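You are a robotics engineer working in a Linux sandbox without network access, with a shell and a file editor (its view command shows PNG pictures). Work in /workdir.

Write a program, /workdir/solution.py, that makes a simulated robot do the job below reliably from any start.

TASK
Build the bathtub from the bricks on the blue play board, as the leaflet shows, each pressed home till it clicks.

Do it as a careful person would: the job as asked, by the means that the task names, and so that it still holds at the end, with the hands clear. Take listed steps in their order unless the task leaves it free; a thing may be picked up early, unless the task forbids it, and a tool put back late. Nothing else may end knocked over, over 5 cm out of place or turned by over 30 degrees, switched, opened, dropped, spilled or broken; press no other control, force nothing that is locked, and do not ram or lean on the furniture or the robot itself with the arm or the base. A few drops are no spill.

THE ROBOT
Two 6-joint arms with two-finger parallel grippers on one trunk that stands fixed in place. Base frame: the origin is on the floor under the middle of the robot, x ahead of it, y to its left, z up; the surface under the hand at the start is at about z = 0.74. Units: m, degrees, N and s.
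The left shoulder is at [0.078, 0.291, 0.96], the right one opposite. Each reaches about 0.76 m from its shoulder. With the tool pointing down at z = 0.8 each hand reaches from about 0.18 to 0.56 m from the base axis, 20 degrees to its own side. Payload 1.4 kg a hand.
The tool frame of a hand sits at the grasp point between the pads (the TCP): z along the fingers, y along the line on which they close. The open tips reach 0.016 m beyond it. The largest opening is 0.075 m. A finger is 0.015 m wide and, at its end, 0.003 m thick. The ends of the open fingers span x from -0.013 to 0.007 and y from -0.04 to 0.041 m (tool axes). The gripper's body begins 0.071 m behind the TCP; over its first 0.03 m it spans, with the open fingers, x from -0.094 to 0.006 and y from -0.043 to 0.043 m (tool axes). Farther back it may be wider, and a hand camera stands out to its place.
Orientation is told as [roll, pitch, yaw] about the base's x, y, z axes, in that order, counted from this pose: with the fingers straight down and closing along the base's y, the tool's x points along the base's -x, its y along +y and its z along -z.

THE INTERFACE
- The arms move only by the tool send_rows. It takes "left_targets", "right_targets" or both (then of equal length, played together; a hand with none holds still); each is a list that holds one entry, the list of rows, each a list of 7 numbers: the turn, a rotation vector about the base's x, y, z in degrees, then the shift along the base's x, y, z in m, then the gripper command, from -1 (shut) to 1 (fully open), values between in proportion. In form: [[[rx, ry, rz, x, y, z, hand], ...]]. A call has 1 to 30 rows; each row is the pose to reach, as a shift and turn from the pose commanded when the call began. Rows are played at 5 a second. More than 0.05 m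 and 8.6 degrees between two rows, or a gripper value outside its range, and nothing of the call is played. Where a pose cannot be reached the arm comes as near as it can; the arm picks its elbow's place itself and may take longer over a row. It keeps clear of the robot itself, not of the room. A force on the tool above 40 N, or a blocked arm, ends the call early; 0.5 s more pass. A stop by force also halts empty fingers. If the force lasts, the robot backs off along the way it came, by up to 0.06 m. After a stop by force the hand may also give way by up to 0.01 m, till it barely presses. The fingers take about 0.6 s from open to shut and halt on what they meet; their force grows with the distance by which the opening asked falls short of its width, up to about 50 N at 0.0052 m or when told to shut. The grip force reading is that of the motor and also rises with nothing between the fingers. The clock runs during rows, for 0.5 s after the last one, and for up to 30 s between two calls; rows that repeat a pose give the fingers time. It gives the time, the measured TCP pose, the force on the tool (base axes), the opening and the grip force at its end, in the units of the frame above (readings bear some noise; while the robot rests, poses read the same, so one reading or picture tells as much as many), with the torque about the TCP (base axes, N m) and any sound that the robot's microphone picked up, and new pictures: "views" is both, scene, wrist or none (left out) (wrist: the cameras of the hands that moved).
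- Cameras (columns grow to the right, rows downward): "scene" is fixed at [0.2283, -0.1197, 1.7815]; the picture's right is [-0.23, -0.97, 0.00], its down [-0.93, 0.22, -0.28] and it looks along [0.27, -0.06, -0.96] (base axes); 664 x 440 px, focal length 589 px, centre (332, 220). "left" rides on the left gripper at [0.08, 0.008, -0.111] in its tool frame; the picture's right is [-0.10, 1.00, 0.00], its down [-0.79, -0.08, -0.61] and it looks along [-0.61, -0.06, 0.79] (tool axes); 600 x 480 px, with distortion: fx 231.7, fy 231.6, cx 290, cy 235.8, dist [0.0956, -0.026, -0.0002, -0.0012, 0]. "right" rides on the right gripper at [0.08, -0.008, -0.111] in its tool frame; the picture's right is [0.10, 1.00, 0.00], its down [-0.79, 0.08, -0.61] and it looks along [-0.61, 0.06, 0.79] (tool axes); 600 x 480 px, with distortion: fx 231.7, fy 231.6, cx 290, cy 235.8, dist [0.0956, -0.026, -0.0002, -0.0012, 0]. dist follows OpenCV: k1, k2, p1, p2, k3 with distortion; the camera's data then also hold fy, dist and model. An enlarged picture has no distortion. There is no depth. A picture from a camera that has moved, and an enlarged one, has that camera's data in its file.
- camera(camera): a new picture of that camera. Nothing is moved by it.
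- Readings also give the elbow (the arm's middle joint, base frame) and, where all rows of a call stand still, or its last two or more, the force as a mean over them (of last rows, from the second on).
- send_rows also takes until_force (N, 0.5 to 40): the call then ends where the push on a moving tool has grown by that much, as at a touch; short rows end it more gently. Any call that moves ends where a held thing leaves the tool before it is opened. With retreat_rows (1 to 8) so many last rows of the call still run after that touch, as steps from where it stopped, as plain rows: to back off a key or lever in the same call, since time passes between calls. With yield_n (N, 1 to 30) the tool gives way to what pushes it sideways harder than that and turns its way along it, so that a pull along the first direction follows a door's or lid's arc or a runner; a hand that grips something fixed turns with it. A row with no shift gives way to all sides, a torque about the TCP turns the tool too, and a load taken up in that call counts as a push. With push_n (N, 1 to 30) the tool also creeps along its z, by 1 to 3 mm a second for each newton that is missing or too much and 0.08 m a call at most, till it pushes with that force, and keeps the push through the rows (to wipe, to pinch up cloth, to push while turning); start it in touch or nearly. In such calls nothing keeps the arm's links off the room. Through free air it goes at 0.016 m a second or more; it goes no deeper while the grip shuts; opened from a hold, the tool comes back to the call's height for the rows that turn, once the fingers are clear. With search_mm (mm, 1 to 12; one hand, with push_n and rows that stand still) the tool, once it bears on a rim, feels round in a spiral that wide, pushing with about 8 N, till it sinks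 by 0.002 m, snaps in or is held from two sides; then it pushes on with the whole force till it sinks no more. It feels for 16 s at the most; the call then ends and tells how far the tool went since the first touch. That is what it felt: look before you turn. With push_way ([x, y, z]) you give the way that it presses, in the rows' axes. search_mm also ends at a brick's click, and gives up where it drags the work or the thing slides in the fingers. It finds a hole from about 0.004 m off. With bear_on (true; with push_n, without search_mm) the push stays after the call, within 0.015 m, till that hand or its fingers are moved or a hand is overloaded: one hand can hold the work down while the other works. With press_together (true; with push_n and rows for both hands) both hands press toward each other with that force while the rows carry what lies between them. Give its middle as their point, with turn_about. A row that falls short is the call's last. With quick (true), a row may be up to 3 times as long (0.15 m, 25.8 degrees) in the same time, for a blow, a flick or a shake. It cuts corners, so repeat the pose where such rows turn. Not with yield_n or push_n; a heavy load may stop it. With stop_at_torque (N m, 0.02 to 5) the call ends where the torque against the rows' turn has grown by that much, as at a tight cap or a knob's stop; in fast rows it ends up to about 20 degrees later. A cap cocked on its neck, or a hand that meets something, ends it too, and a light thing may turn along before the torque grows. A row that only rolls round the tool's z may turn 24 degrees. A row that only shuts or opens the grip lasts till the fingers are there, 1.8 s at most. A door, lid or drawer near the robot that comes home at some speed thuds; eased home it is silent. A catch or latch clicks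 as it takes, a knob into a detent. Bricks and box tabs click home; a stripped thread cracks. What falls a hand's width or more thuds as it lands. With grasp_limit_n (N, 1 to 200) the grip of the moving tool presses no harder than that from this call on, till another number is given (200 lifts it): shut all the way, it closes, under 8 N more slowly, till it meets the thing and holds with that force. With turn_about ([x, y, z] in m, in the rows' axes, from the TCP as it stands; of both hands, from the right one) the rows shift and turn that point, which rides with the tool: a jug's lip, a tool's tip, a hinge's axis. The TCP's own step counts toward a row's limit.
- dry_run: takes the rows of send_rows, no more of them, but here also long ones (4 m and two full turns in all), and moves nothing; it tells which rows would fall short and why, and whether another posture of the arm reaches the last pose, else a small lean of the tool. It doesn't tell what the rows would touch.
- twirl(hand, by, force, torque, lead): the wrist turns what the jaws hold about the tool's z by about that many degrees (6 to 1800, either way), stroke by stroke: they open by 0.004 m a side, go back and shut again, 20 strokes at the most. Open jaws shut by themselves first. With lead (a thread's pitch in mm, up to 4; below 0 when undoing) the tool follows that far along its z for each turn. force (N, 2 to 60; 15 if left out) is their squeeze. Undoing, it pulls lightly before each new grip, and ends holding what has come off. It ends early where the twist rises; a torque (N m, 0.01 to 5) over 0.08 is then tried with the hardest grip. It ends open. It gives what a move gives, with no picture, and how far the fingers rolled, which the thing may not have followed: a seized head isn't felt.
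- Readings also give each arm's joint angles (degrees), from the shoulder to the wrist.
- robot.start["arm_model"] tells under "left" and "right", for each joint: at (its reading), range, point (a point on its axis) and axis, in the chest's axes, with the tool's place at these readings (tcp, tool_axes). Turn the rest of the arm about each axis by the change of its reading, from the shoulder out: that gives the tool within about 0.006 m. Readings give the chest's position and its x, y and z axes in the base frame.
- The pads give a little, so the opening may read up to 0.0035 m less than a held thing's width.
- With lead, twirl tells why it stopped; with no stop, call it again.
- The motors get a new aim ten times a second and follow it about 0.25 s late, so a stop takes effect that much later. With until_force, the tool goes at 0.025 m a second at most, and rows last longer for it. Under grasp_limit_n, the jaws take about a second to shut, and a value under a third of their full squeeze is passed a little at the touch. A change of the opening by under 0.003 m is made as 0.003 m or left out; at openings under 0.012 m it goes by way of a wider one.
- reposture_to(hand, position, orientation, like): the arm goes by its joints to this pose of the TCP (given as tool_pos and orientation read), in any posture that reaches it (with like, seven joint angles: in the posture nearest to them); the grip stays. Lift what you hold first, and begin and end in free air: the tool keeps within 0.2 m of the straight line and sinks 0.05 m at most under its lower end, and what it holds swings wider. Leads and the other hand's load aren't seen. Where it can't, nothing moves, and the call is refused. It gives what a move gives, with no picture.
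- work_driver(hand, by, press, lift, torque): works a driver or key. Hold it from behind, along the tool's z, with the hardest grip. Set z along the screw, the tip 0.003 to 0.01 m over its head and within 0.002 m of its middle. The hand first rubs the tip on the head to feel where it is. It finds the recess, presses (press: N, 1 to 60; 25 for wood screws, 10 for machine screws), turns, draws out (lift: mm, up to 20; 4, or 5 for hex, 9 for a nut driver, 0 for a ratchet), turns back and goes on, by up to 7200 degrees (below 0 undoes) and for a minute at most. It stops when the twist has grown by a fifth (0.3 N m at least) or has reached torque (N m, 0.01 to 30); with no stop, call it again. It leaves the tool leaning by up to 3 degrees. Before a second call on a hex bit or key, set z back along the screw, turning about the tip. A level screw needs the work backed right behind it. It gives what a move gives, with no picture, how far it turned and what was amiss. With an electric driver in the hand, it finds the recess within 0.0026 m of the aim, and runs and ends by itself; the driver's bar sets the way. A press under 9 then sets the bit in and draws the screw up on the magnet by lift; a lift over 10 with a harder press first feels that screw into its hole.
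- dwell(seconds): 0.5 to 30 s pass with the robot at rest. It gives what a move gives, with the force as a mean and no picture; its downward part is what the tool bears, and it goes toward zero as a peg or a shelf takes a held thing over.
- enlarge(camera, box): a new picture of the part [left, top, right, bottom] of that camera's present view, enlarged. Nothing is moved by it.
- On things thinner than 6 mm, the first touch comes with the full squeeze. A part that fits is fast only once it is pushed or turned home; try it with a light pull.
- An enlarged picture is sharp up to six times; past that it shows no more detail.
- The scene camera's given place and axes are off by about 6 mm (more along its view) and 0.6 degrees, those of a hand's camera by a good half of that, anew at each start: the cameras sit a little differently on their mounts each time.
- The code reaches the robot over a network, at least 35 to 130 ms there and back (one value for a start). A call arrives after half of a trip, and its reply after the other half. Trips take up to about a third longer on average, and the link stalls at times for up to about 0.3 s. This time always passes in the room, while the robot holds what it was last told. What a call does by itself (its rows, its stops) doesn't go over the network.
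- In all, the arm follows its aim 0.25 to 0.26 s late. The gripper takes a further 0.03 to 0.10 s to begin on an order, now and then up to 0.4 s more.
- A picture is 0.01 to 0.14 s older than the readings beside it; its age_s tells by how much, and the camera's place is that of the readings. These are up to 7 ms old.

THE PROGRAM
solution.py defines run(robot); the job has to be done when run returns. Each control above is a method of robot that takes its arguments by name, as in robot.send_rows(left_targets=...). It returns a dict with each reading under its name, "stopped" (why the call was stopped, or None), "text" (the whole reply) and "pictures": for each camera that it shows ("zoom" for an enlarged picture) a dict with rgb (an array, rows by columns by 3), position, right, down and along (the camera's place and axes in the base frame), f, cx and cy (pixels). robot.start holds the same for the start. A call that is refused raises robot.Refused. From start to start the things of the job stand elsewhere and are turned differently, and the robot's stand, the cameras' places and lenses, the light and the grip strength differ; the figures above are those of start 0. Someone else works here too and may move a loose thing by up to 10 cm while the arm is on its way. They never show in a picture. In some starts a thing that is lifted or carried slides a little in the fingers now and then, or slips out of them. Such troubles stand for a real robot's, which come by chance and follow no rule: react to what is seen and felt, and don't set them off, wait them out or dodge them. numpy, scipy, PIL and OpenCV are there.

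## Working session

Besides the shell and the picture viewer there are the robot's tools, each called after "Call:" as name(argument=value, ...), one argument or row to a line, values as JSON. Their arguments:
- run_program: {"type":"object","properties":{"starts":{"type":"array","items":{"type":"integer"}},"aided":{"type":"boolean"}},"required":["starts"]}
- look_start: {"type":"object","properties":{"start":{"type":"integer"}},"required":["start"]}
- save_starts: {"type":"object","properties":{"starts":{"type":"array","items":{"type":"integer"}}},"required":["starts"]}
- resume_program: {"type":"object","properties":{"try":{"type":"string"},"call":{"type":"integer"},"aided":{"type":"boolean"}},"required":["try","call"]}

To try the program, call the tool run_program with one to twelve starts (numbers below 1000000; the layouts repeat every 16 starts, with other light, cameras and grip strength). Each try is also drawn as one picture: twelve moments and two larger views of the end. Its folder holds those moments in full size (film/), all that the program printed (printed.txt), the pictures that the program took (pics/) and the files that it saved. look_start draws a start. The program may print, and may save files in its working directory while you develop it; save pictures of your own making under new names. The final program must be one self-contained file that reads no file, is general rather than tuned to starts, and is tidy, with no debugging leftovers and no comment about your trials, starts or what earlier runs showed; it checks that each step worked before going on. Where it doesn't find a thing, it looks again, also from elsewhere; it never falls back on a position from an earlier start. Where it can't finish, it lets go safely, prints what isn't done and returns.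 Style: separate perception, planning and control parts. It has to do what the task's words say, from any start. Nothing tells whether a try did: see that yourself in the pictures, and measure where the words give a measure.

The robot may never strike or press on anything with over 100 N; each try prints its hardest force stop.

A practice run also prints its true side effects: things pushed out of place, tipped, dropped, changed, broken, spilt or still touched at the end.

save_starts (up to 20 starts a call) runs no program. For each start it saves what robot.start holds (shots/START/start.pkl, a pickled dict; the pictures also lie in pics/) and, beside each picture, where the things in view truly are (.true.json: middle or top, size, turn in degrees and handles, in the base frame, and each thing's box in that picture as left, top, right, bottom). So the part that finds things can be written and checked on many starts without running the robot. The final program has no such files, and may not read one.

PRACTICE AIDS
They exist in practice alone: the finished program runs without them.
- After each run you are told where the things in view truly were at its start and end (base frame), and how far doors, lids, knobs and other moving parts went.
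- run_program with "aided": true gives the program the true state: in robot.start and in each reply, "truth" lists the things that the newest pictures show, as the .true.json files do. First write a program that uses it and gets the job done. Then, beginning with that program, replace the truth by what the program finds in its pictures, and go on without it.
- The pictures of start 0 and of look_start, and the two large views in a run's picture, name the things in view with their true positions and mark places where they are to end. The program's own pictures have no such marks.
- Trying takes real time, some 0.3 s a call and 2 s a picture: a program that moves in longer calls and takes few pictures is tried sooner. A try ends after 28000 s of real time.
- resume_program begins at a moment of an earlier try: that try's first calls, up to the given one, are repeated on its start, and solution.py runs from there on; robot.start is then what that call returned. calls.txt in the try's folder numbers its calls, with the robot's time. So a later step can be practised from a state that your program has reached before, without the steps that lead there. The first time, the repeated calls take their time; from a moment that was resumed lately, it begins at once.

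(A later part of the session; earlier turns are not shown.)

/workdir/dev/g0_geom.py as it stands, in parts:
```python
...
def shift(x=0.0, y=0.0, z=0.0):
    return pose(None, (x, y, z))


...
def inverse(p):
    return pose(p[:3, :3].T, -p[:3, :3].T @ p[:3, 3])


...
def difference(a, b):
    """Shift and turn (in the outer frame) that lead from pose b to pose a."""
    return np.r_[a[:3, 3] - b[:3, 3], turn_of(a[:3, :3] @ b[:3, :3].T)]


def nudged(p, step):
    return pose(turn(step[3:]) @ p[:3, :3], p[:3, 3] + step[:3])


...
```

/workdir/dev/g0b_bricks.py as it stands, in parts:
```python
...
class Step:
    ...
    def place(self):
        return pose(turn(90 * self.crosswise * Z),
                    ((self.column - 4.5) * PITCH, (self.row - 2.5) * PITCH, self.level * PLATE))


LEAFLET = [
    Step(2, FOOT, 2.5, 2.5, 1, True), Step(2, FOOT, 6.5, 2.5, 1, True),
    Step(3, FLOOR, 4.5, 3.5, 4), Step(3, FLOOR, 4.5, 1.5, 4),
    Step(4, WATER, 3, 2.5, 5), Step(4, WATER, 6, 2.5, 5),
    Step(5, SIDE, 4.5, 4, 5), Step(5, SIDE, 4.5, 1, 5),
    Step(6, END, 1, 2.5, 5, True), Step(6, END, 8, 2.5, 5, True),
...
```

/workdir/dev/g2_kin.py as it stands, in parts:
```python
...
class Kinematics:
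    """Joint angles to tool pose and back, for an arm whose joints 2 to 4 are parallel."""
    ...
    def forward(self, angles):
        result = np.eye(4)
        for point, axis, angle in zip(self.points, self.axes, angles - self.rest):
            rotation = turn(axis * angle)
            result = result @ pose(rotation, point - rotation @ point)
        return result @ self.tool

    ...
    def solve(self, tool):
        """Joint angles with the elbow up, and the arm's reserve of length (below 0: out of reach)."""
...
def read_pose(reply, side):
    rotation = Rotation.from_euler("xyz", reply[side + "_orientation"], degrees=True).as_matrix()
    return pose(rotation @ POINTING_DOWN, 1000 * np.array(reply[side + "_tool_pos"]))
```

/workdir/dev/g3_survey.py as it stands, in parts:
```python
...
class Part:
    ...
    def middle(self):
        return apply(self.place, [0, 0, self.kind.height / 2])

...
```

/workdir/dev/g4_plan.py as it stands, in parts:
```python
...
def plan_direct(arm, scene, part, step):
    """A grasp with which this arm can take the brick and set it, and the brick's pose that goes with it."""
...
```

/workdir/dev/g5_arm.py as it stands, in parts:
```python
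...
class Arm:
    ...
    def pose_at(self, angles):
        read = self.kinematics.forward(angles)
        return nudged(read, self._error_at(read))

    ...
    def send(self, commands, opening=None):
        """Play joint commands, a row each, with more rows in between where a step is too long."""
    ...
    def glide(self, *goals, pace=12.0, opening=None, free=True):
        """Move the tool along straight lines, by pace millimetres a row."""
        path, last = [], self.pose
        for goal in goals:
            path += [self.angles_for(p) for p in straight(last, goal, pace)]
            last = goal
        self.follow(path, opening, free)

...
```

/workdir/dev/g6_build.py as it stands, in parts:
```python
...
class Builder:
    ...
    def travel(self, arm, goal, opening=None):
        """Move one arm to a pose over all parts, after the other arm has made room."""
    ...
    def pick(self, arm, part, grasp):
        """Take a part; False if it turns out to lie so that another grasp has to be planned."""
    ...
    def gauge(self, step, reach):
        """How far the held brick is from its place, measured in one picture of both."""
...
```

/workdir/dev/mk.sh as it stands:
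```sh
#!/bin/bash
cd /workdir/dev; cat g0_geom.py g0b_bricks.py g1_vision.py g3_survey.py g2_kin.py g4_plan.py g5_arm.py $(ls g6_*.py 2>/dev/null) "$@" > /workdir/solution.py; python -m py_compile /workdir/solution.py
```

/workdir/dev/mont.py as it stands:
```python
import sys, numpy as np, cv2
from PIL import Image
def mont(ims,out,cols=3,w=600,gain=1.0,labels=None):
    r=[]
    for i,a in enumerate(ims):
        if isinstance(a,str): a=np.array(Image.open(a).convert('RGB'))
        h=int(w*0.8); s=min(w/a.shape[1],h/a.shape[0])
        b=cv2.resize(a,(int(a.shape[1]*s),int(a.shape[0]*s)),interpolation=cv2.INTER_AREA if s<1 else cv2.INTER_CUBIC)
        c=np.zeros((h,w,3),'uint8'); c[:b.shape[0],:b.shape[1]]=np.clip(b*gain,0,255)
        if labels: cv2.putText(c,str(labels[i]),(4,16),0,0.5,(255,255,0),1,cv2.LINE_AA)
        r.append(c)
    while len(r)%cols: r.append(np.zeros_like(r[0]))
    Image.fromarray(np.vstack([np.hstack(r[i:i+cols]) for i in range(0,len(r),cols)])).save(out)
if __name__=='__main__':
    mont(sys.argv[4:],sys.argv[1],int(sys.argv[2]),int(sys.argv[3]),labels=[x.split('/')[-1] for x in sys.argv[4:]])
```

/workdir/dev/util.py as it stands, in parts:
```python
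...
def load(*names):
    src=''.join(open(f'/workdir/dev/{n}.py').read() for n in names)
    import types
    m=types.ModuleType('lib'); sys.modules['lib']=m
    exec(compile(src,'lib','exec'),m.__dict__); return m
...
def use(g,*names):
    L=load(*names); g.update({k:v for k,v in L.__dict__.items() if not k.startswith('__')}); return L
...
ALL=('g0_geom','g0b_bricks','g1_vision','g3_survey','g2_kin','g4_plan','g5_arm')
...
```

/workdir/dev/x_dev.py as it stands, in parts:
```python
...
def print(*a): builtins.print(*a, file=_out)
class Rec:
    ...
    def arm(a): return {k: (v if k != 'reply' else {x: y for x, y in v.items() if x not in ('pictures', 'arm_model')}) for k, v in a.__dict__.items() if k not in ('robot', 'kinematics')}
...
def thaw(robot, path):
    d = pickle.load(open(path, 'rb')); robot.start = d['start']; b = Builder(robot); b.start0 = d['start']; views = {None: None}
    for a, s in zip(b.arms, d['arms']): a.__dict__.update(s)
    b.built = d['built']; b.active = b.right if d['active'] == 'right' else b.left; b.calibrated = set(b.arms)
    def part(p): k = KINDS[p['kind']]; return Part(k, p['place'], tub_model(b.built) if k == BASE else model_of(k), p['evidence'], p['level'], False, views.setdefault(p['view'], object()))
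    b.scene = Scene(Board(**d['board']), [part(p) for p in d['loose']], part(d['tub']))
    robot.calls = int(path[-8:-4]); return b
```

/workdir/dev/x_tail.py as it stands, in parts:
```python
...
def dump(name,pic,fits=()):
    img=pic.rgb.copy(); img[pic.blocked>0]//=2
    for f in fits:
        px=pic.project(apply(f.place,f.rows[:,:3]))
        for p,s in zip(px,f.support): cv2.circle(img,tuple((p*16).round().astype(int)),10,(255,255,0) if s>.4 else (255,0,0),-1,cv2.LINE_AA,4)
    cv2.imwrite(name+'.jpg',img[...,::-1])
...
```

```bash
cd /workdir/dev; cat > /tmp/e.py <<'EOF'
def run(robot):
    global log, show
    robot=Rec(robot); b=thaw(robot,'/workdir/runs/024_start7/s0052.pkl')
    try:
        step=LEAFLET[0]; arm=b.right
        part=min([p for p in b.scene.loose if p.kind==step.kind],key=lambda p:p.middle[0])
        grasp,part.place=plan_direct(arm,b.scene,part,step)
        log=show=lambda *a:None
        while not b.pick(arm,part,grasp): pass
        tub=b.scene.tub; held=b.held
        def tool(h): return shift(0,0,h)@tub.place@step.place@held.hold
        b.travel(arm,tool(22)); b.gauge(step,20); arm.glide(tool(18)); e=b.gauge(step,5)
        print('sag',arm.sag,'fr',arm.friction)
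        rng=np.random.default_rng(1); out=[]; t0=time.time(); J=[1,3,4,5]
        def delta(e):
            a,T=arm.angles,arm.pose; loc=inverse(held.hold)
            M=np.array([difference(arm.pose_at(a+u)@loc,T@loc)[[0,1,2,5]] for u in np.eye(6)[J]]).T
            return np.linalg.solve(M,(e-[0,0,18,0,0,0])[[0,1,2,5]])
        d=delta(e)
        for k in range(90):
            n=1+k%2 if k<70 else 3
            sign=np.where(np.abs(d)>.45,-np.sign(d),rng.choice([-1,1],4))
            lo=np.array([[1.3,.55,.55,.5],[1.1,.35,.35,.3],[1.0,.3,.3,.3]])[n-1]; span=np.array([[1.2,.9,.9,.9],[.8,.6,.6,.6],[.7,.6,.6,.6]])[n-1]
            amp=sign*(lo+span*rng.random(4))*(rng.random(4)>[.4,.2,.2,.3])
            q=arm.angles; kick=np.zeros(6); kick[J]=amp
            arm.send([q+arm.sag+kick]*n+[q+arm.sag+.2*kick])
            d2=delta(b.gauge(step,6)); out.append((n,amp,d2-d,arm.angles-q)); d=d2
            pickle.dump(out,open('k.pkl','wb'))
        print('rt',time.time()-t0)
    except Exception: print(traceback.format_exc()[-900:])
EOF
./mk.sh x_dev.py /tmp/e.py
```

```text
(no output)
```

Call:
resume_program(
  try="024_start7",
  call=52,
)

```text
start 7: the program ran to its end; ended at 221 s after 198 calls; force stops 0; side effects: tub model is still touched; picture: runs/027_start7/film.png
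truly, at the start (base frame, m): green base plate middle [0.579, -0.161, 0.753], turned 7.0 degrees; yellow two-by-four brick middle [0.636, 0.199, 0.759], turned -90.0 degrees; yellow two-by-four brick middle [0.484, -0.056, 0.759], turned -178.0 degrees; white two-by-eight building plate middle [0.461, -0.358, 0.753], turned -88.0 degrees; white two-by-eight building plate middle [0.52, 0.074, 0.753], turned 91.0 degrees; blue two-by-three building plate middle [0.472, -0.53, 0.753], turned -111.0 degrees; blue two-by-three building plate middle [0.535, -0.316, 0.753], turned -80.0 degrees; white one-by-six brick middle [0.634, -0.333, 0.759], turned 68.0 degrees; white one-by-six brick middle [0.586, 0.085, 0.759], turned 101.0 degrees; white one-by-four brick middle [0.641, -0.428, 0.759], turned -128.0 degrees; white one-by-four brick middle [0.418, 0.03, 0.748], turned 80.0 degrees; pink round brick middle [0.618, -0.003, 0.759], turned -80.0 degrees; brown one-by-four building plate middle [0.513, 0.199, 0.753], turned 88.0 degrees; purple one-by-two brick middle [0.541, -0.395, 0.759], turned -147.0 degrees; grey one-by-two brick middle [0.62, -0.499, 0.759], turned 4.0 degrees; red round brick middle [0.558, 0.201, 0.759], turned -133.0 degrees
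truly, at the end (base frame, m): green base plate middle [0.488, -0.177, 0.753], turned 91.0 degrees; yellow two-by-four brick middle [0.636, 0.199, 0.759], turned -90.0 degrees; yellow two-by-four brick middle [0.488, -0.147, 0.784], turned -180.0 degrees; white two-by-eight building plate middle [0.461, -0.358, 0.753], turned -88.0 degrees; white two-by-eight building plate middle [0.52, 0.074, 0.753], turned 91.0 degrees; blue two-by-three building plate middle [0.472, -0.53, 0.753], turned -111.0 degrees; blue two-by-three building plate middle [0.535, -0.316, 0.753], turned -80.0 degrees; white one-by-six brick middle [0.634, -0.333, 0.759], turned 68.0 degrees; white one-by-six brick middle [0.586, 0.085, 0.759], turned 101.0 degrees; white one-by-four brick middle [0.641, -0.428, 0.759], turned -128.0 degrees; white one-by-four brick middle [0.418, 0.03, 0.748], turned 80.0 degrees; pink round brick middle [0.618, -0.003, 0.759], turned -80.0 degrees; brown one-by-four building plate middle [0.513, 0.199, 0.753], turned 88.0 degrees; purple one-by-two brick middle [0.541, -0.395, 0.759], turned -147.0 degrees; grey one-by-two brick middle [0.62, -0.499, 0.759], turned 4.0 degrees; red round brick middle [0.558, 0.201, 0.759], turned -133.0 degrees
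```

```bash
cd /workdir/runs/027_start7; sed 's/\[[0-9]*\]//g' out.txt; cat > /tmp/k2.py <<'EOF'
import pickle,numpy as np,cv2
o=pickle.load(open('k.pkl','rb'))
img=np.full((3*300,4*400,3),255,np.uint8)
J=[1,3,4,5]
for j in range(4):
    last=0
    for r in range(3):
        cv2.line(img,(j*400,r*300+150),(j*400+400,r*300+150),(200,200,200)); cv2.line(img,(j*400+200,r*300),(j*400+200,r*300+300),(200,200,200)); cv2.rectangle(img,(j*400,r*300),(j*400+400,r*300+300),(0,0,0))
        cv2.putText(img,'j%d rows %d'%(J[j]+1,r+1),(j*400+5,r*300+15),0,.5,(0,0,0))
        sx=75 if j==0 else 125
        for a in (-2,-1.5,-1,-.5,.5,1,1.5,2):
            if abs(a*sx)<200: cv2.line(img,(int(j*400+200+a*sx),r*300+145),(int(j*400+200+a*sx),r*300+155),(0,0,0))
        for a in (-.5,.5): cv2.line(img,(j*400,int(r*300+150-a*150)),(j*400+400,int(r*300+150-a*150)),(230,230,230))
    for n,amp,d,dq in o:
        x=int(j*400+200+amp[j]*sx); 
        rev=np.sign(amp[j])!=last
        cv2.circle(img,(x,int((n-1)*300+150-d[j]*150)),4,(0,0,255) if rev else (255,0,0),-1)
        cv2.circle(img,(x,int((n-1)*300+150-dq[J[j]]*150)),3,(0,160,0),1)
        if abs(dq[J[j]])>.05 and amp[j]: last=np.sign(amp[j])
cv2.imwrite('/tmp/k.png',img)
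print(len(o),'j1,j3 std',np.std([x[3][[0,2]] for x in o],axis=0))
EOF
python /tmp/k2.py
```

```text
sag [-0.02  0.07 -0.37  0.25  0.01  0.09] fr [0.14 0.96 0.52 0.27 0.43 0.36]
rt 664.7518129348755
90 j1,j3 std [0.05465944 0.12969575]
```

View /tmp/k.png

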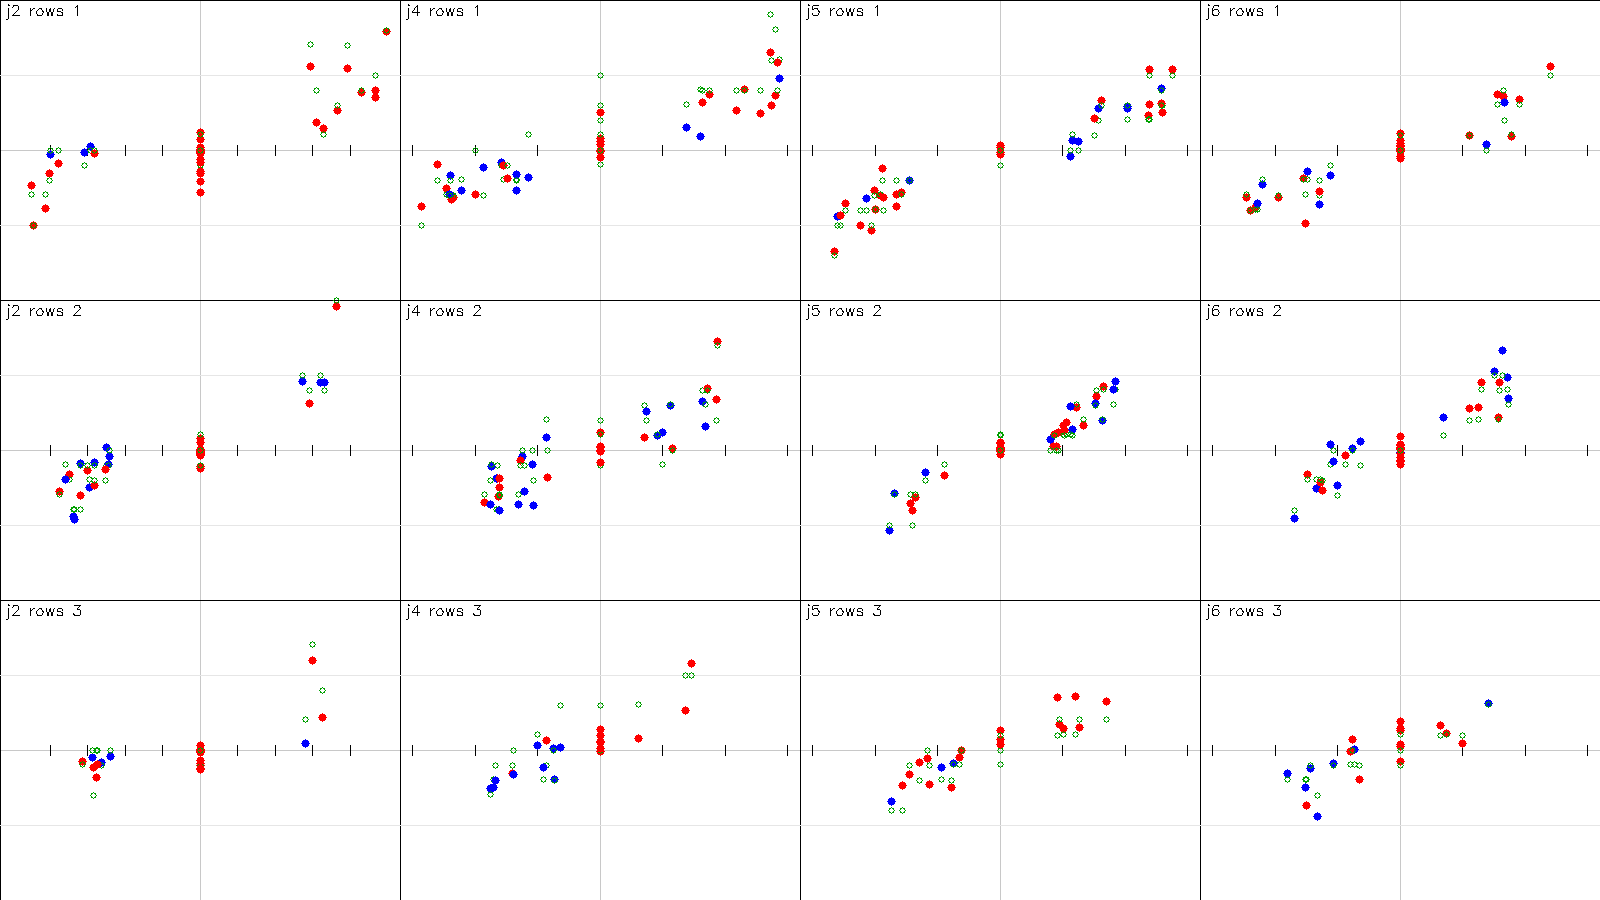

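```bash
cd /workdir/runs/027_start7; cat > /tmp/k3.py <<'EOF'
import pickle,numpy as np
np.set_printoptions(suppress=True,linewidth=200,precision=2)
o=pickle.load(open('k.pkl','rb'))
N=np.array([x[0] for x in o]);A=np.array([x[1] for x in o]);D=np.array([x[2] for x in o]);Q=np.array([x[3] for x in o])
for nm,m in (('j2=0',A[:,0]==0),('j2>0',A[:,0]>0),('j2<0',A[:,0]<0)):
    print(nm,m.sum(),'dq1,2,3 mean',Q[m][:,:3].mean(0),'std',Q[m][:,:3].std(0),'true d2 %.2f %.2f'%(D[m,0].mean(),D[m,0].std()))
for j in range(4):
  for n in (1,2,3):
    m=(N==n)&(A[:,j]!=0)
    X=np.c_[A[m,j],np.sign(A[m,j]),np.ones(m.sum())]; c=np.linalg.lstsq(X,D[m,j],rcond=None)[0]; r=D[m,j]-X@c
    z=(A[m,0]==0)
    print(j,n,'gain %.2f dead %.2f off %.2f res %.3f (j2 quiet %.3f)'%(c[0],-c[1]/c[0],c[2],r.std(),r[z].std() if z.any() else 0))
  m=(A[:,j]==0)&(A[:,0]==0); print('  quiet',D[m,j])
m=A[:,0]==0
print(np.c_[N,A[:,1],Q[:,:4],D[:,:2]][m][:24])
EOF
python /tmp/k3.py
```

```text
j2=0 42 dq1,2,3 mean [-0.   -0.   -0.05] std [0.05 0.04 0.13] true d2 -0.04 0.07
j2>0 17 dq1,2,3 mean [-0.04  0.5  -0.14] std [0.05 0.22 0.13] true d2 0.42 0.22
j2<0 31 dq1,2,3 mean [-0.01 -0.15 -0.03] std [0.06 0.14 0.11] true d2 -0.16 0.14
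0 1 gain 0.33 dead 1.08 off 0.10 res 0.145 (j2 quiet 0.000)
0 2 gain 0.51 dead 0.84 off 0.15 res 0.126 (j2 quiet 0.000)
0 3 gain 0.16 dead 0.23 off 0.09 res 0.130 (j2 quiet 0.000)
  quiet [-0.11 -0.03 -0.02 -0.01  0.08  0.    0.07 -0.04 -0.02  0.01 -0.02 -0.02 -0.01 -0.29 -0.01 -0.15  0.05 -0.01 -0.21 -0.01  0.12 -0.08 -0.    0.02 -0.01 -0.01 -0.01 -0.07 -0.   -0.14 -0.13 -0.02  0.
 -0.1  -0.01  0.03 -0.01 -0.09 -0.12 -0.02 -0.07 -0.13]
1 1 gain 0.27 dead -0.00 off 0.05 res 0.102 (j2 quiet 0.084)
1 2 gain 0.49 dead 0.20 off 0.03 res 0.130 (j2 quiet 0.117)
1 3 gain 0.52 dead 0.17 off 0.10 res 0.092 (j2 quiet 0.121)
  quiet [ 0.02 -0.   -0.05 -0.01  0.06  0.07  0.05 -0.01  0.01]
2 1 gain 0.45 dead 0.30 off -0.04 res 0.097 (j2 quiet 0.084)
2 2 gain 0.70 dead 0.28 off -0.03 res 0.067 (j2 quiet 0.049)
2 3 gain 0.31 dead -0.07 off 0.04 res 0.083 (j2 quiet 0.084)
  quiet [-0.01  0.02  0.01 -0.03  0.  ]
3 1 gain 0.30 dead -0.07 off -0.01 res 0.114 (j2 quiet 0.131)
3 2 gain 0.68 dead 0.24 off 0.07 res 0.104 (j2 quiet 0.117)
3 3 gain 0.46 dead 0.18 off 0.02 res 0.116 (j2 quiet 0.095)
  quiet [-0.02 -0.05 -0.04  0.    0.03  0.02  0.01 -0.07 -0.01 -0.06  0.   -0.07 -0.09  0.19 -0.08  0.02  0.04]
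[[ 2.    0.82 -0.1   0.   -0.2   0.4  -0.11  0.32]
 [ 2.   -0.82  0.    0.   -0.1  -0.1  -0.03 -0.19]
 [ 1.   -1.2   0.    0.    0.   -0.2  -0.02 -0.17]
 [ 2.    0.35  0.    0.    0.    0.3  -0.01  0.09]
 [ 2.   -0.81  0.    0.    0.   -0.4   0.08 -0.25]
 [ 1.    0.88  0.    0.    0.1   0.4   0.    0.37]
 [ 1.   -0.67  0.1   0.1   0.2  -0.2   0.07 -0.27]
 [ 2.    0.86  0.    0.   -0.1   0.4  -0.04  0.41]
 [ 1.   -1.17  0.   -0.1  -0.1  -0.3  -0.02 -0.32]
 [ 2.    0.58  0.    0.    0.    0.    0.01  0.01]
 [ 2.   -0.81  0.    0.   -0.1  -0.3  -0.02 -0.19]
 [ 2.   -0.    0.    0.    0.    0.   -0.02  0.02]
 [ 1.   -0.    0.    0.   -0.1   0.   -0.01 -0.  ]
 [ 1.   -0.    0.    0.   -0.4   0.5  -0.29 -0.05]
 [ 2.    0.    0.    0.   -0.1  -0.1  -0.01 -0.01]
 [ 1.   -0.57  0.    0.   -0.2   0.1  -0.15 -0.19]
 [ 2.    0.93  0.    0.    0.1   0.2   0.05  0.33]
 [ 2.   -0.53  0.    0.1   0.   -0.2  -0.01 -0.37]
 [ 1.    1.28  0.1  -0.1  -0.4   0.4  -0.21  0.24]
 [ 2.    0.56  0.    0.    0.1   0.3  -0.01  0.3 ]
 [ 1.   -1.43  0.1   0.1   0.2  -0.5   0.12 -0.38]
 [ 1.    0.8  -0.1   0.   -0.1   0.4  -0.08  0.09]
 [ 1.   -1.19  0.    0.    0.   -0.3  -0.   -0.33]
 [ 1.    0.    0.1   0.    0.1   0.    0.02  0.06]]
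```

```bash
cd /workdir/runs/024_start7; python -c "
import pickle,numpy as np
np.set_printoptions(suppress=True,linewidth=200,precision=2)
L=[r for n,kw,r in pickle.load(open('log.pkl','rb')) if n=='send_rows']
for r in L[14:60:3]: print(r['time'],r['left_tool_pos'],r['left_ft_force'],r['left_torque'],r['left_joint angles'])
F=np.array([r['left_ft_force']+r['left_torque'] for r in L[80:]]); print(F.mean(0),F.std(0),np.diff(F,axis=0).std(0)/1.414)
"
```

```text
53.4 [0.3133, 0.3933, 0.9295] [1.4, -0.3, 0.6] [0.02, 0.01, -0.03] [-20.5, 9.0, 0.0, 106.3, 63.5, 89.4, -0.4]
58.2 [0.3132, 0.3933, 0.9295] [0.8, 0.7, 0.8] [0.0, 0.01, -0.03] [-20.5, 8.9, 0.0, 106.3, 63.5, 89.4, -0.3]
65.6 [0.3128, 0.3931, 0.9295] [0.9, 0.5, 0.7] [0.03, 0.02, -0.01] [-20.5, 8.9, 0.0, 106.3, 63.5, 89.4, -0.3]
69.3 [0.3127, 0.3931, 0.9295] [0.9, 0.2, 0.9] [-0.03, 0.0, -0.02] [-20.5, 8.9, 0.0, 106.3, 63.5, 89.4, -0.3]
74.3 [0.3126, 0.3931, 0.9295] [1.1, 1.5, 0.0] [0.04, 0.03, 0.0] [-20.6, 8.9, 0.0, 106.3, 63.5, 89.4, -0.3]
78.0 [0.3126, 0.3931, 0.9295] [0.5, 0.5, 0.9] [0.05, -0.01, 0.01] [-20.6, 8.9, 0.0, 106.4, 63.5, 89.4, -0.3]
82.5 [0.3126, 0.3931, 0.9295] [0.7, -0.1, -0.2] [0.0, 0.03, -0.04] [-20.6, 8.9, 0.0, 106.4, 63.5, 89.4, -0.3]
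87.1 [0.3125, 0.3931, 0.9295] [1.8, 0.0, 0.4] [0.04, 0.0, -0.03] [-20.6, 8.8, 0.0, 106.4, 63.5, 89.4, -0.3]
92.7 [0.3125, 0.3931, 0.9295] [0.4, 1.0, -0.2] [0.03, 0.0, -0.02] [-20.6, 8.8, 0.0, 106.4, 63.5, 89.4, -0.3]
98.3 [0.3125, 0.3931, 0.9296] [1.1, 0.7, 0.2] [0.02, -0.01, 0.02] [-20.6, 8.8, 0.0, 106.4, 63.5, 89.4, -0.3]
104.0 [0.3125, 0.3931, 0.9296] [0.9, -0.3, -0.1] [0.04, -0.01, -0.01] [-20.6, 8.8, 0.0, 106.4, 63.5, 89.4, -0.3]
108.4 [0.3125, 0.3931, 0.9296] [0.5, 0.0, 0.7] [0.02, 0.02, -0.02] [-20.6, 8.8, 0.0, 106.4, 63.5, 89.4, -0.3]
115.6 [0.3124, 0.3931, 0.9297] [0.4, 0.1, 0.4] [0.0, -0.03, 0.01] [-20.6, 8.8, 0.0, 106.4, 63.5, 89.4, -0.3]
122.4 [0.626, 0.1973, 0.7929] [-3.4, 0.3, -0.5] [0.01, -0.02, 0.01] [10.5, 66.3, 0.0, 46.0, 42.4, 93.8, 11.4]
127.5 [0.628, 0.1974, 0.7997] [3.3, -0.7, 0.4] [-0.01, -0.01, 0.01] [10.5, 67.2, 0.0, 42.7, 45.0, 93.8, 11.1]
134.0 [0.3757, -0.048, 0.768] [-0.6, 1.6, -0.2] [0.0, -0.03, -0.02] [48.5, 44.0, 0.0, 94.8, 17.1, 96.6, 17.5]
[0.53 0.13 0.06 0.02 0.   0.01] [0.45 0.49 0.54 0.02 0.02 0.02] [0.47 0.5  0.56 0.02 0.02 0.02]
```

```bash
cd /workdir/dev; cat > /tmp/n.py <<'EOF'
import pickle,numpy as np,sys
sys.path.insert(0,'/workdir/dev')
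from util import *
use(globals(),*ALL)
np.set_printoptions(suppress=True,linewidth=200,precision=2)
d=pickle.load(open('/workdir/runs/024_start7/s0037.pkl','rb')); st=d['start']
K=Kinematics(st['arm_model']['right'],1000*np.array(st['chest position'])); C=read_pose(st,'right')
L=pickle.load(open('/workdir/runs/024_start7/log.pkl','rb')); out=[]
for i,(n,kw,r) in enumerate(L):
    if n=='send_rows' and 'right_targets' in kw:
        row=np.array(kw['right_targets'][0][-1]); C=nudged(C,np.r_[row[3:6]*1000,row[:3]])
        q=np.delete(r['right_joint angles'],2); c=K.solve(C)[0]; T=K.forward(q)
        J=np.array([difference(K.forward(q+u*.01),T)*100 for u in np.eye(6)]).T; J[:3]*=57.3/1000
        tau=-J.T@np.r_[r['right_ft_force'],r['right_torque']]
        out.append(np.r_[i+1,c-q,tau])
out=np.array(out)
for o in out[12:52]: print(int(o[0]),o[1:7],o[7:])
for j in range(6):
    A=np.c_[out[:,1+j],np.ones(len(out))]; c=np.linalg.lstsq(A,out[:,7+j],rcond=None)[0]; print(j,'k %.1f Nm/rad'%(c[0]*57.3),'off %.2f deg'%(c[1]/c[0]),'res %.3f Nm = %.2f deg'%((out[:,7+j]-A@c).std(),(out[:,7+j]-A@c).std()/c[0]))
EOF
python /tmp/n.py
```

```text
46 [ 0.23  1.14  0.09  0.2  -0.07 -0.38] [-0.39  0.06  0.13  0.1   0.14 -0.05]
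48 [ 0.05  0.88  1.18 -1.23  0.08  0.4 ] [0.53 2.03 1.39 0.36 0.09 0.01]
49 [ 0.18  1.38  1.23 -1.68  0.61 -0.36] [ 0.03  3.41  2.48  0.58 -0.16 -0.09]
50 [ 0.09  0.48 -0.64  0.18  0.01  0.02] [ 0.2  -0.1  -0.36 -0.31 -0.05 -0.02]
51 [ 0.09  0.28 -0.44  0.28  0.01 -0.08] [-0.52 -0.16 -0.28 -0.21  0.17 -0.04]
52 [-0.03 -1.15 -0.3   0.35  0.01  0.01] [ 0.39 -0.21 -0.15 -0.01 -0.16  0.02]
53 [ 0.04  0.58 -0.1   0.25  0.29  0.26] [-0.08 -0.47 -0.44 -0.28  0.03  0.03]
55 [-0.16  0.05  1.05 -0.65 -0.53  0.41] [ 0.11  0.51  0.58  0.4  -0.06  0.02]
57 [ 0.08  0.94 -0.15 -0.3   0.32  0.55] [-0.33 -0.59 -0.71 -0.55  0.12  0.05]
59 [ 0.32  0.72 -0.59  0.24  0.49  0.33] [ 0.08 -0.43 -0.97 -0.99 -0.05  0.13]
61 [ 0.15 -1.03 -0.13 -0.01 -0.42 -0.26] [ 0.09  0.54  0.81  0.69 -0.01 -0.08]
63 [ 0.02  0.01  0.08  0.13 -0.09  0.26] [ 0.55  0.71  0.88  0.68 -0.15  0.01]
65 [-0.18  0.87  0.46 -0.12 -0.28 -0.23] [-0.32  0.29  0.1  -0.07  0.13 -0.04]
67 [-0.    0.42 -0.46  0.45  0.03 -0.06] [-0.07  0.98  0.82  0.39  0.08 -0.08]
68 [-0.01 -0.82 -1.05  0.83 -0.17  0.03] [-0.12 -0.62 -0.11  0.3  -0.01 -0.03]
69 [-0.   -1.22  0.49 -0.48  0.27 -0.15] [ 0.23  0.21  0.87  0.83 -0.07 -0.04]
71 [ 0.14  0.76  0.28 -0.07  0.03  0.26] [-0.13  0.55  0.32  0.01  0.06  0.01]
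73 [ 0.19  1.29  0.19 -0.41 -0.33 -0.17] [ 0.1   1.35  0.73 -0.05  0.04 -0.03]
75 [ 0.25  1.49 -0.18  0.21  0.27  0.06] [-0.07  1.08  0.61  0.    0.08 -0.01]
77 [-0.05  1.49 -0.28  0.06 -0.09 -0.  ] [-0.33  0.44 -0.49 -0.77  0.07  0.02]
79 [ 0.05  1.49 -0.08  0.06 -0.    0.03] [-0.33  0.4  -0.46 -0.74  0.11  0.02]
81 [ 0.05  1.39 -0.08  0.09 -0.05 -0.03] [-0.13  0.96  0.19 -0.36  0.03  0.03]
83 [ 0.05  1.59 -0.08  0.35 -0.2   0.06] [ 0.24  1.68  1.12  0.2  -0.06  0.04]
85 [ 0.15  1.39 -0.28 -0.13  0.2   0.02] [-0.09  0.32 -0.77 -1.    0.05  0.02]
87 [-0.05  1.39  0.12  0.06 -0.19  0.01] [ 0.43  0.74  0.08 -0.35 -0.14  0.05]
89 [0.05 1.39 0.02 0.15 0.18 0.08] [ 0.22  0.92 -0.18 -0.77 -0.03  0.08]
91 [ 0.05  1.39 -0.18  0.13 -0.11  0.01] [ 0.17  0.21 -0.25 -0.43 -0.09  0.07]
93 [ 0.05  7.51  3.43 -2.73  2.09 -0.13] [-0.35 10.29  5.33 -0.42  0.34 -0.04]
94 [ 0.05  0.31 -0.58  0.39  0.05  0.02] [ 0.77 -1.3  -1.53 -0.88 -0.28  0.09]
96 [-0.05 -0.11 -0.18  0.1  -0.07  0.03] [ 0.07 -0.58 -0.55 -0.24 -0.04  0.04]
97 [ 0.05 -0.11 -0.08  0.3  -0.07  0.03] [ 0.26  0.01 -0.21 -0.23 -0.12  0.05]
98 [ 0.05 -1.18 -0.4   0.33 -0.07  0.03] [ 0.14  0.17  0.12  0.04 -0.01 -0.01]
99 [-0.19 -0.7   0.59 -0.15 -0.03 -0.24] [-0.08 -0.07  0.09  0.17  0.07 -0.04]
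117 [ 0.2   1.13 -1.22  0.14  0.24 -0.38] [ 0.41 -0.38 -0.99 -0.76 -0.14 -0.04]
119 [ 0.34  0.87 -0.73 -0.46  0.78  0.69] [ 0.01 -0.15 -0.53 -0.43  0.02 -0.02]
121 [ 0.27  0.68  0.62 -0.66  0.69  0.53] [ 0.04  0.06  0.13  0.08 -0.02  0.04]
123 [ 0.19  0.03 -0.22 -0.14  0.1   0.04] [ 0.17  0.03 -0.1  -0.11 -0.07  0.03]
124 [ 0.1  -0.93 -0.51  0.26  0.1   0.25] [ 0.13 -0.29 -0.01  0.16  0.    0.02]
125 [-0.18  0.86 -0.06  0.02 -0.23  0.39] [-0.07 -0.03 -0.35 -0.33  0.02  0.03]
127 [-0.21  0.7  -0.54  0.    0.45 -0.2 ] [ 0.21 -0.17 -0.73 -0.66 -0.07  0.03]
0 k 9.3 Nm/rad off 0.26 deg res 0.265 Nm = 1.64 deg
1 k 74.0 Nm/rad off -0.14 deg res 1.055 Nm = 0.82 deg
2 k 74.5 Nm/rad off 0.11 deg res 0.569 Nm = 0.44 deg
3 k -1.2 Nm/rad off 6.24 deg res 0.474 Nm = -22.75 deg
4 k 8.7 Nm/rad off -0.17 deg res 0.107 Nm = 0.70 deg
5 k 9.8 Nm/rad off -0.07 deg res 0.071 Nm = 0.42 deg
```

```bash
cd /workdir/runs/027_start7; cat > /tmp/k3.py <<'EOF'
import pickle,numpy as np
np.set_printoptions(suppress=True,linewidth=200,precision=2)
o=pickle.load(open('k.pkl','rb'))
N=np.array([x[0] for x in o]);A=np.array([x[1] for x in o]);D=np.array([x[2] for x in o]);Q=np.array([x[3] for x in o])
X=np.c_[A[1:],A[:-1],Q[:-1,2],np.ones(89)]
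for j in (0,2):
    c=np.linalg.lstsq(X,Q[1:,j],rcond=None)[0]; print(j,c,(Q[1:,j]-X@c).std(),Q[1:,j].std())
print(Q[:,2]); print(Q[:,0])
EOF
python /tmp/k3.py
```

```text
0 [-0.   -0.02  0.02 -0.01 -0.   -0.01  0.    0.01 -0.01 -0.02] 0.04993758929571756 0.054952895553427125
2 [-0.03 -0.   -0.04  0.01 -0.01  0.01 -0.01  0.01  0.06 -0.06] 0.11647310654333627 0.12531994151549353
[-0.4 -0.2  0.  -0.1  0.1  0.2  0.  -0.2  0.   0.  -0.1  0.   0.1 -0.1  0.2 -0.1 -0.1  0.  -0.1 -0.1  0.1  0.  -0.1 -0.2 -0.4 -0.1 -0.2 -0.3  0.   0.1 -0.2  0.   0.1  0.   0.   0.  -0.4  0.1  0.2
 -0.1 -0.1 -0.1  0.   0.  -0.1  0.   0.   0.   0.1  0.   0.   0.   0.  -0.1 -0.1  0.1 -0.1 -0.1 -0.3  0.   0.  -0.2  0.  -0.1 -0.2 -0.2  0.   0.   0.   0.   0.  -0.2  0.   0.   0.   0.  -0.2 -0.1
 -0.1  0.  -0.2 -0.1  0.3 -0.3 -0.1  0.  -0.1 -0.1 -0.3 -0.2]
[ 0.  -0.1 -0.1  0.   0.   0.   0.  -0.1  0.   0.   0.   0.   0.   0.   0.1  0.   0.   0.   0.   0.  -0.1  0.   0.   0.   0.   0.   0.   0.   0.   0.  -0.1  0.1 -0.1  0.   0.   0.   0.1  0.   0.1
 -0.1 -0.1  0.   0.   0.   0.   0.1 -0.1 -0.1  0.1  0.   0.   0.1 -0.1  0.   0.   0.   0.1  0.  -0.1 -0.1  0.   0.   0.1 -0.1  0.   0.   0.  -0.1  0.   0.   0.   0.   0.   0.  -0.1  0.   0.   0.
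 -0.1  0.   0.  -0.1  0.   0.   0.  -0.1  0.   0.   0.   0. ]
```

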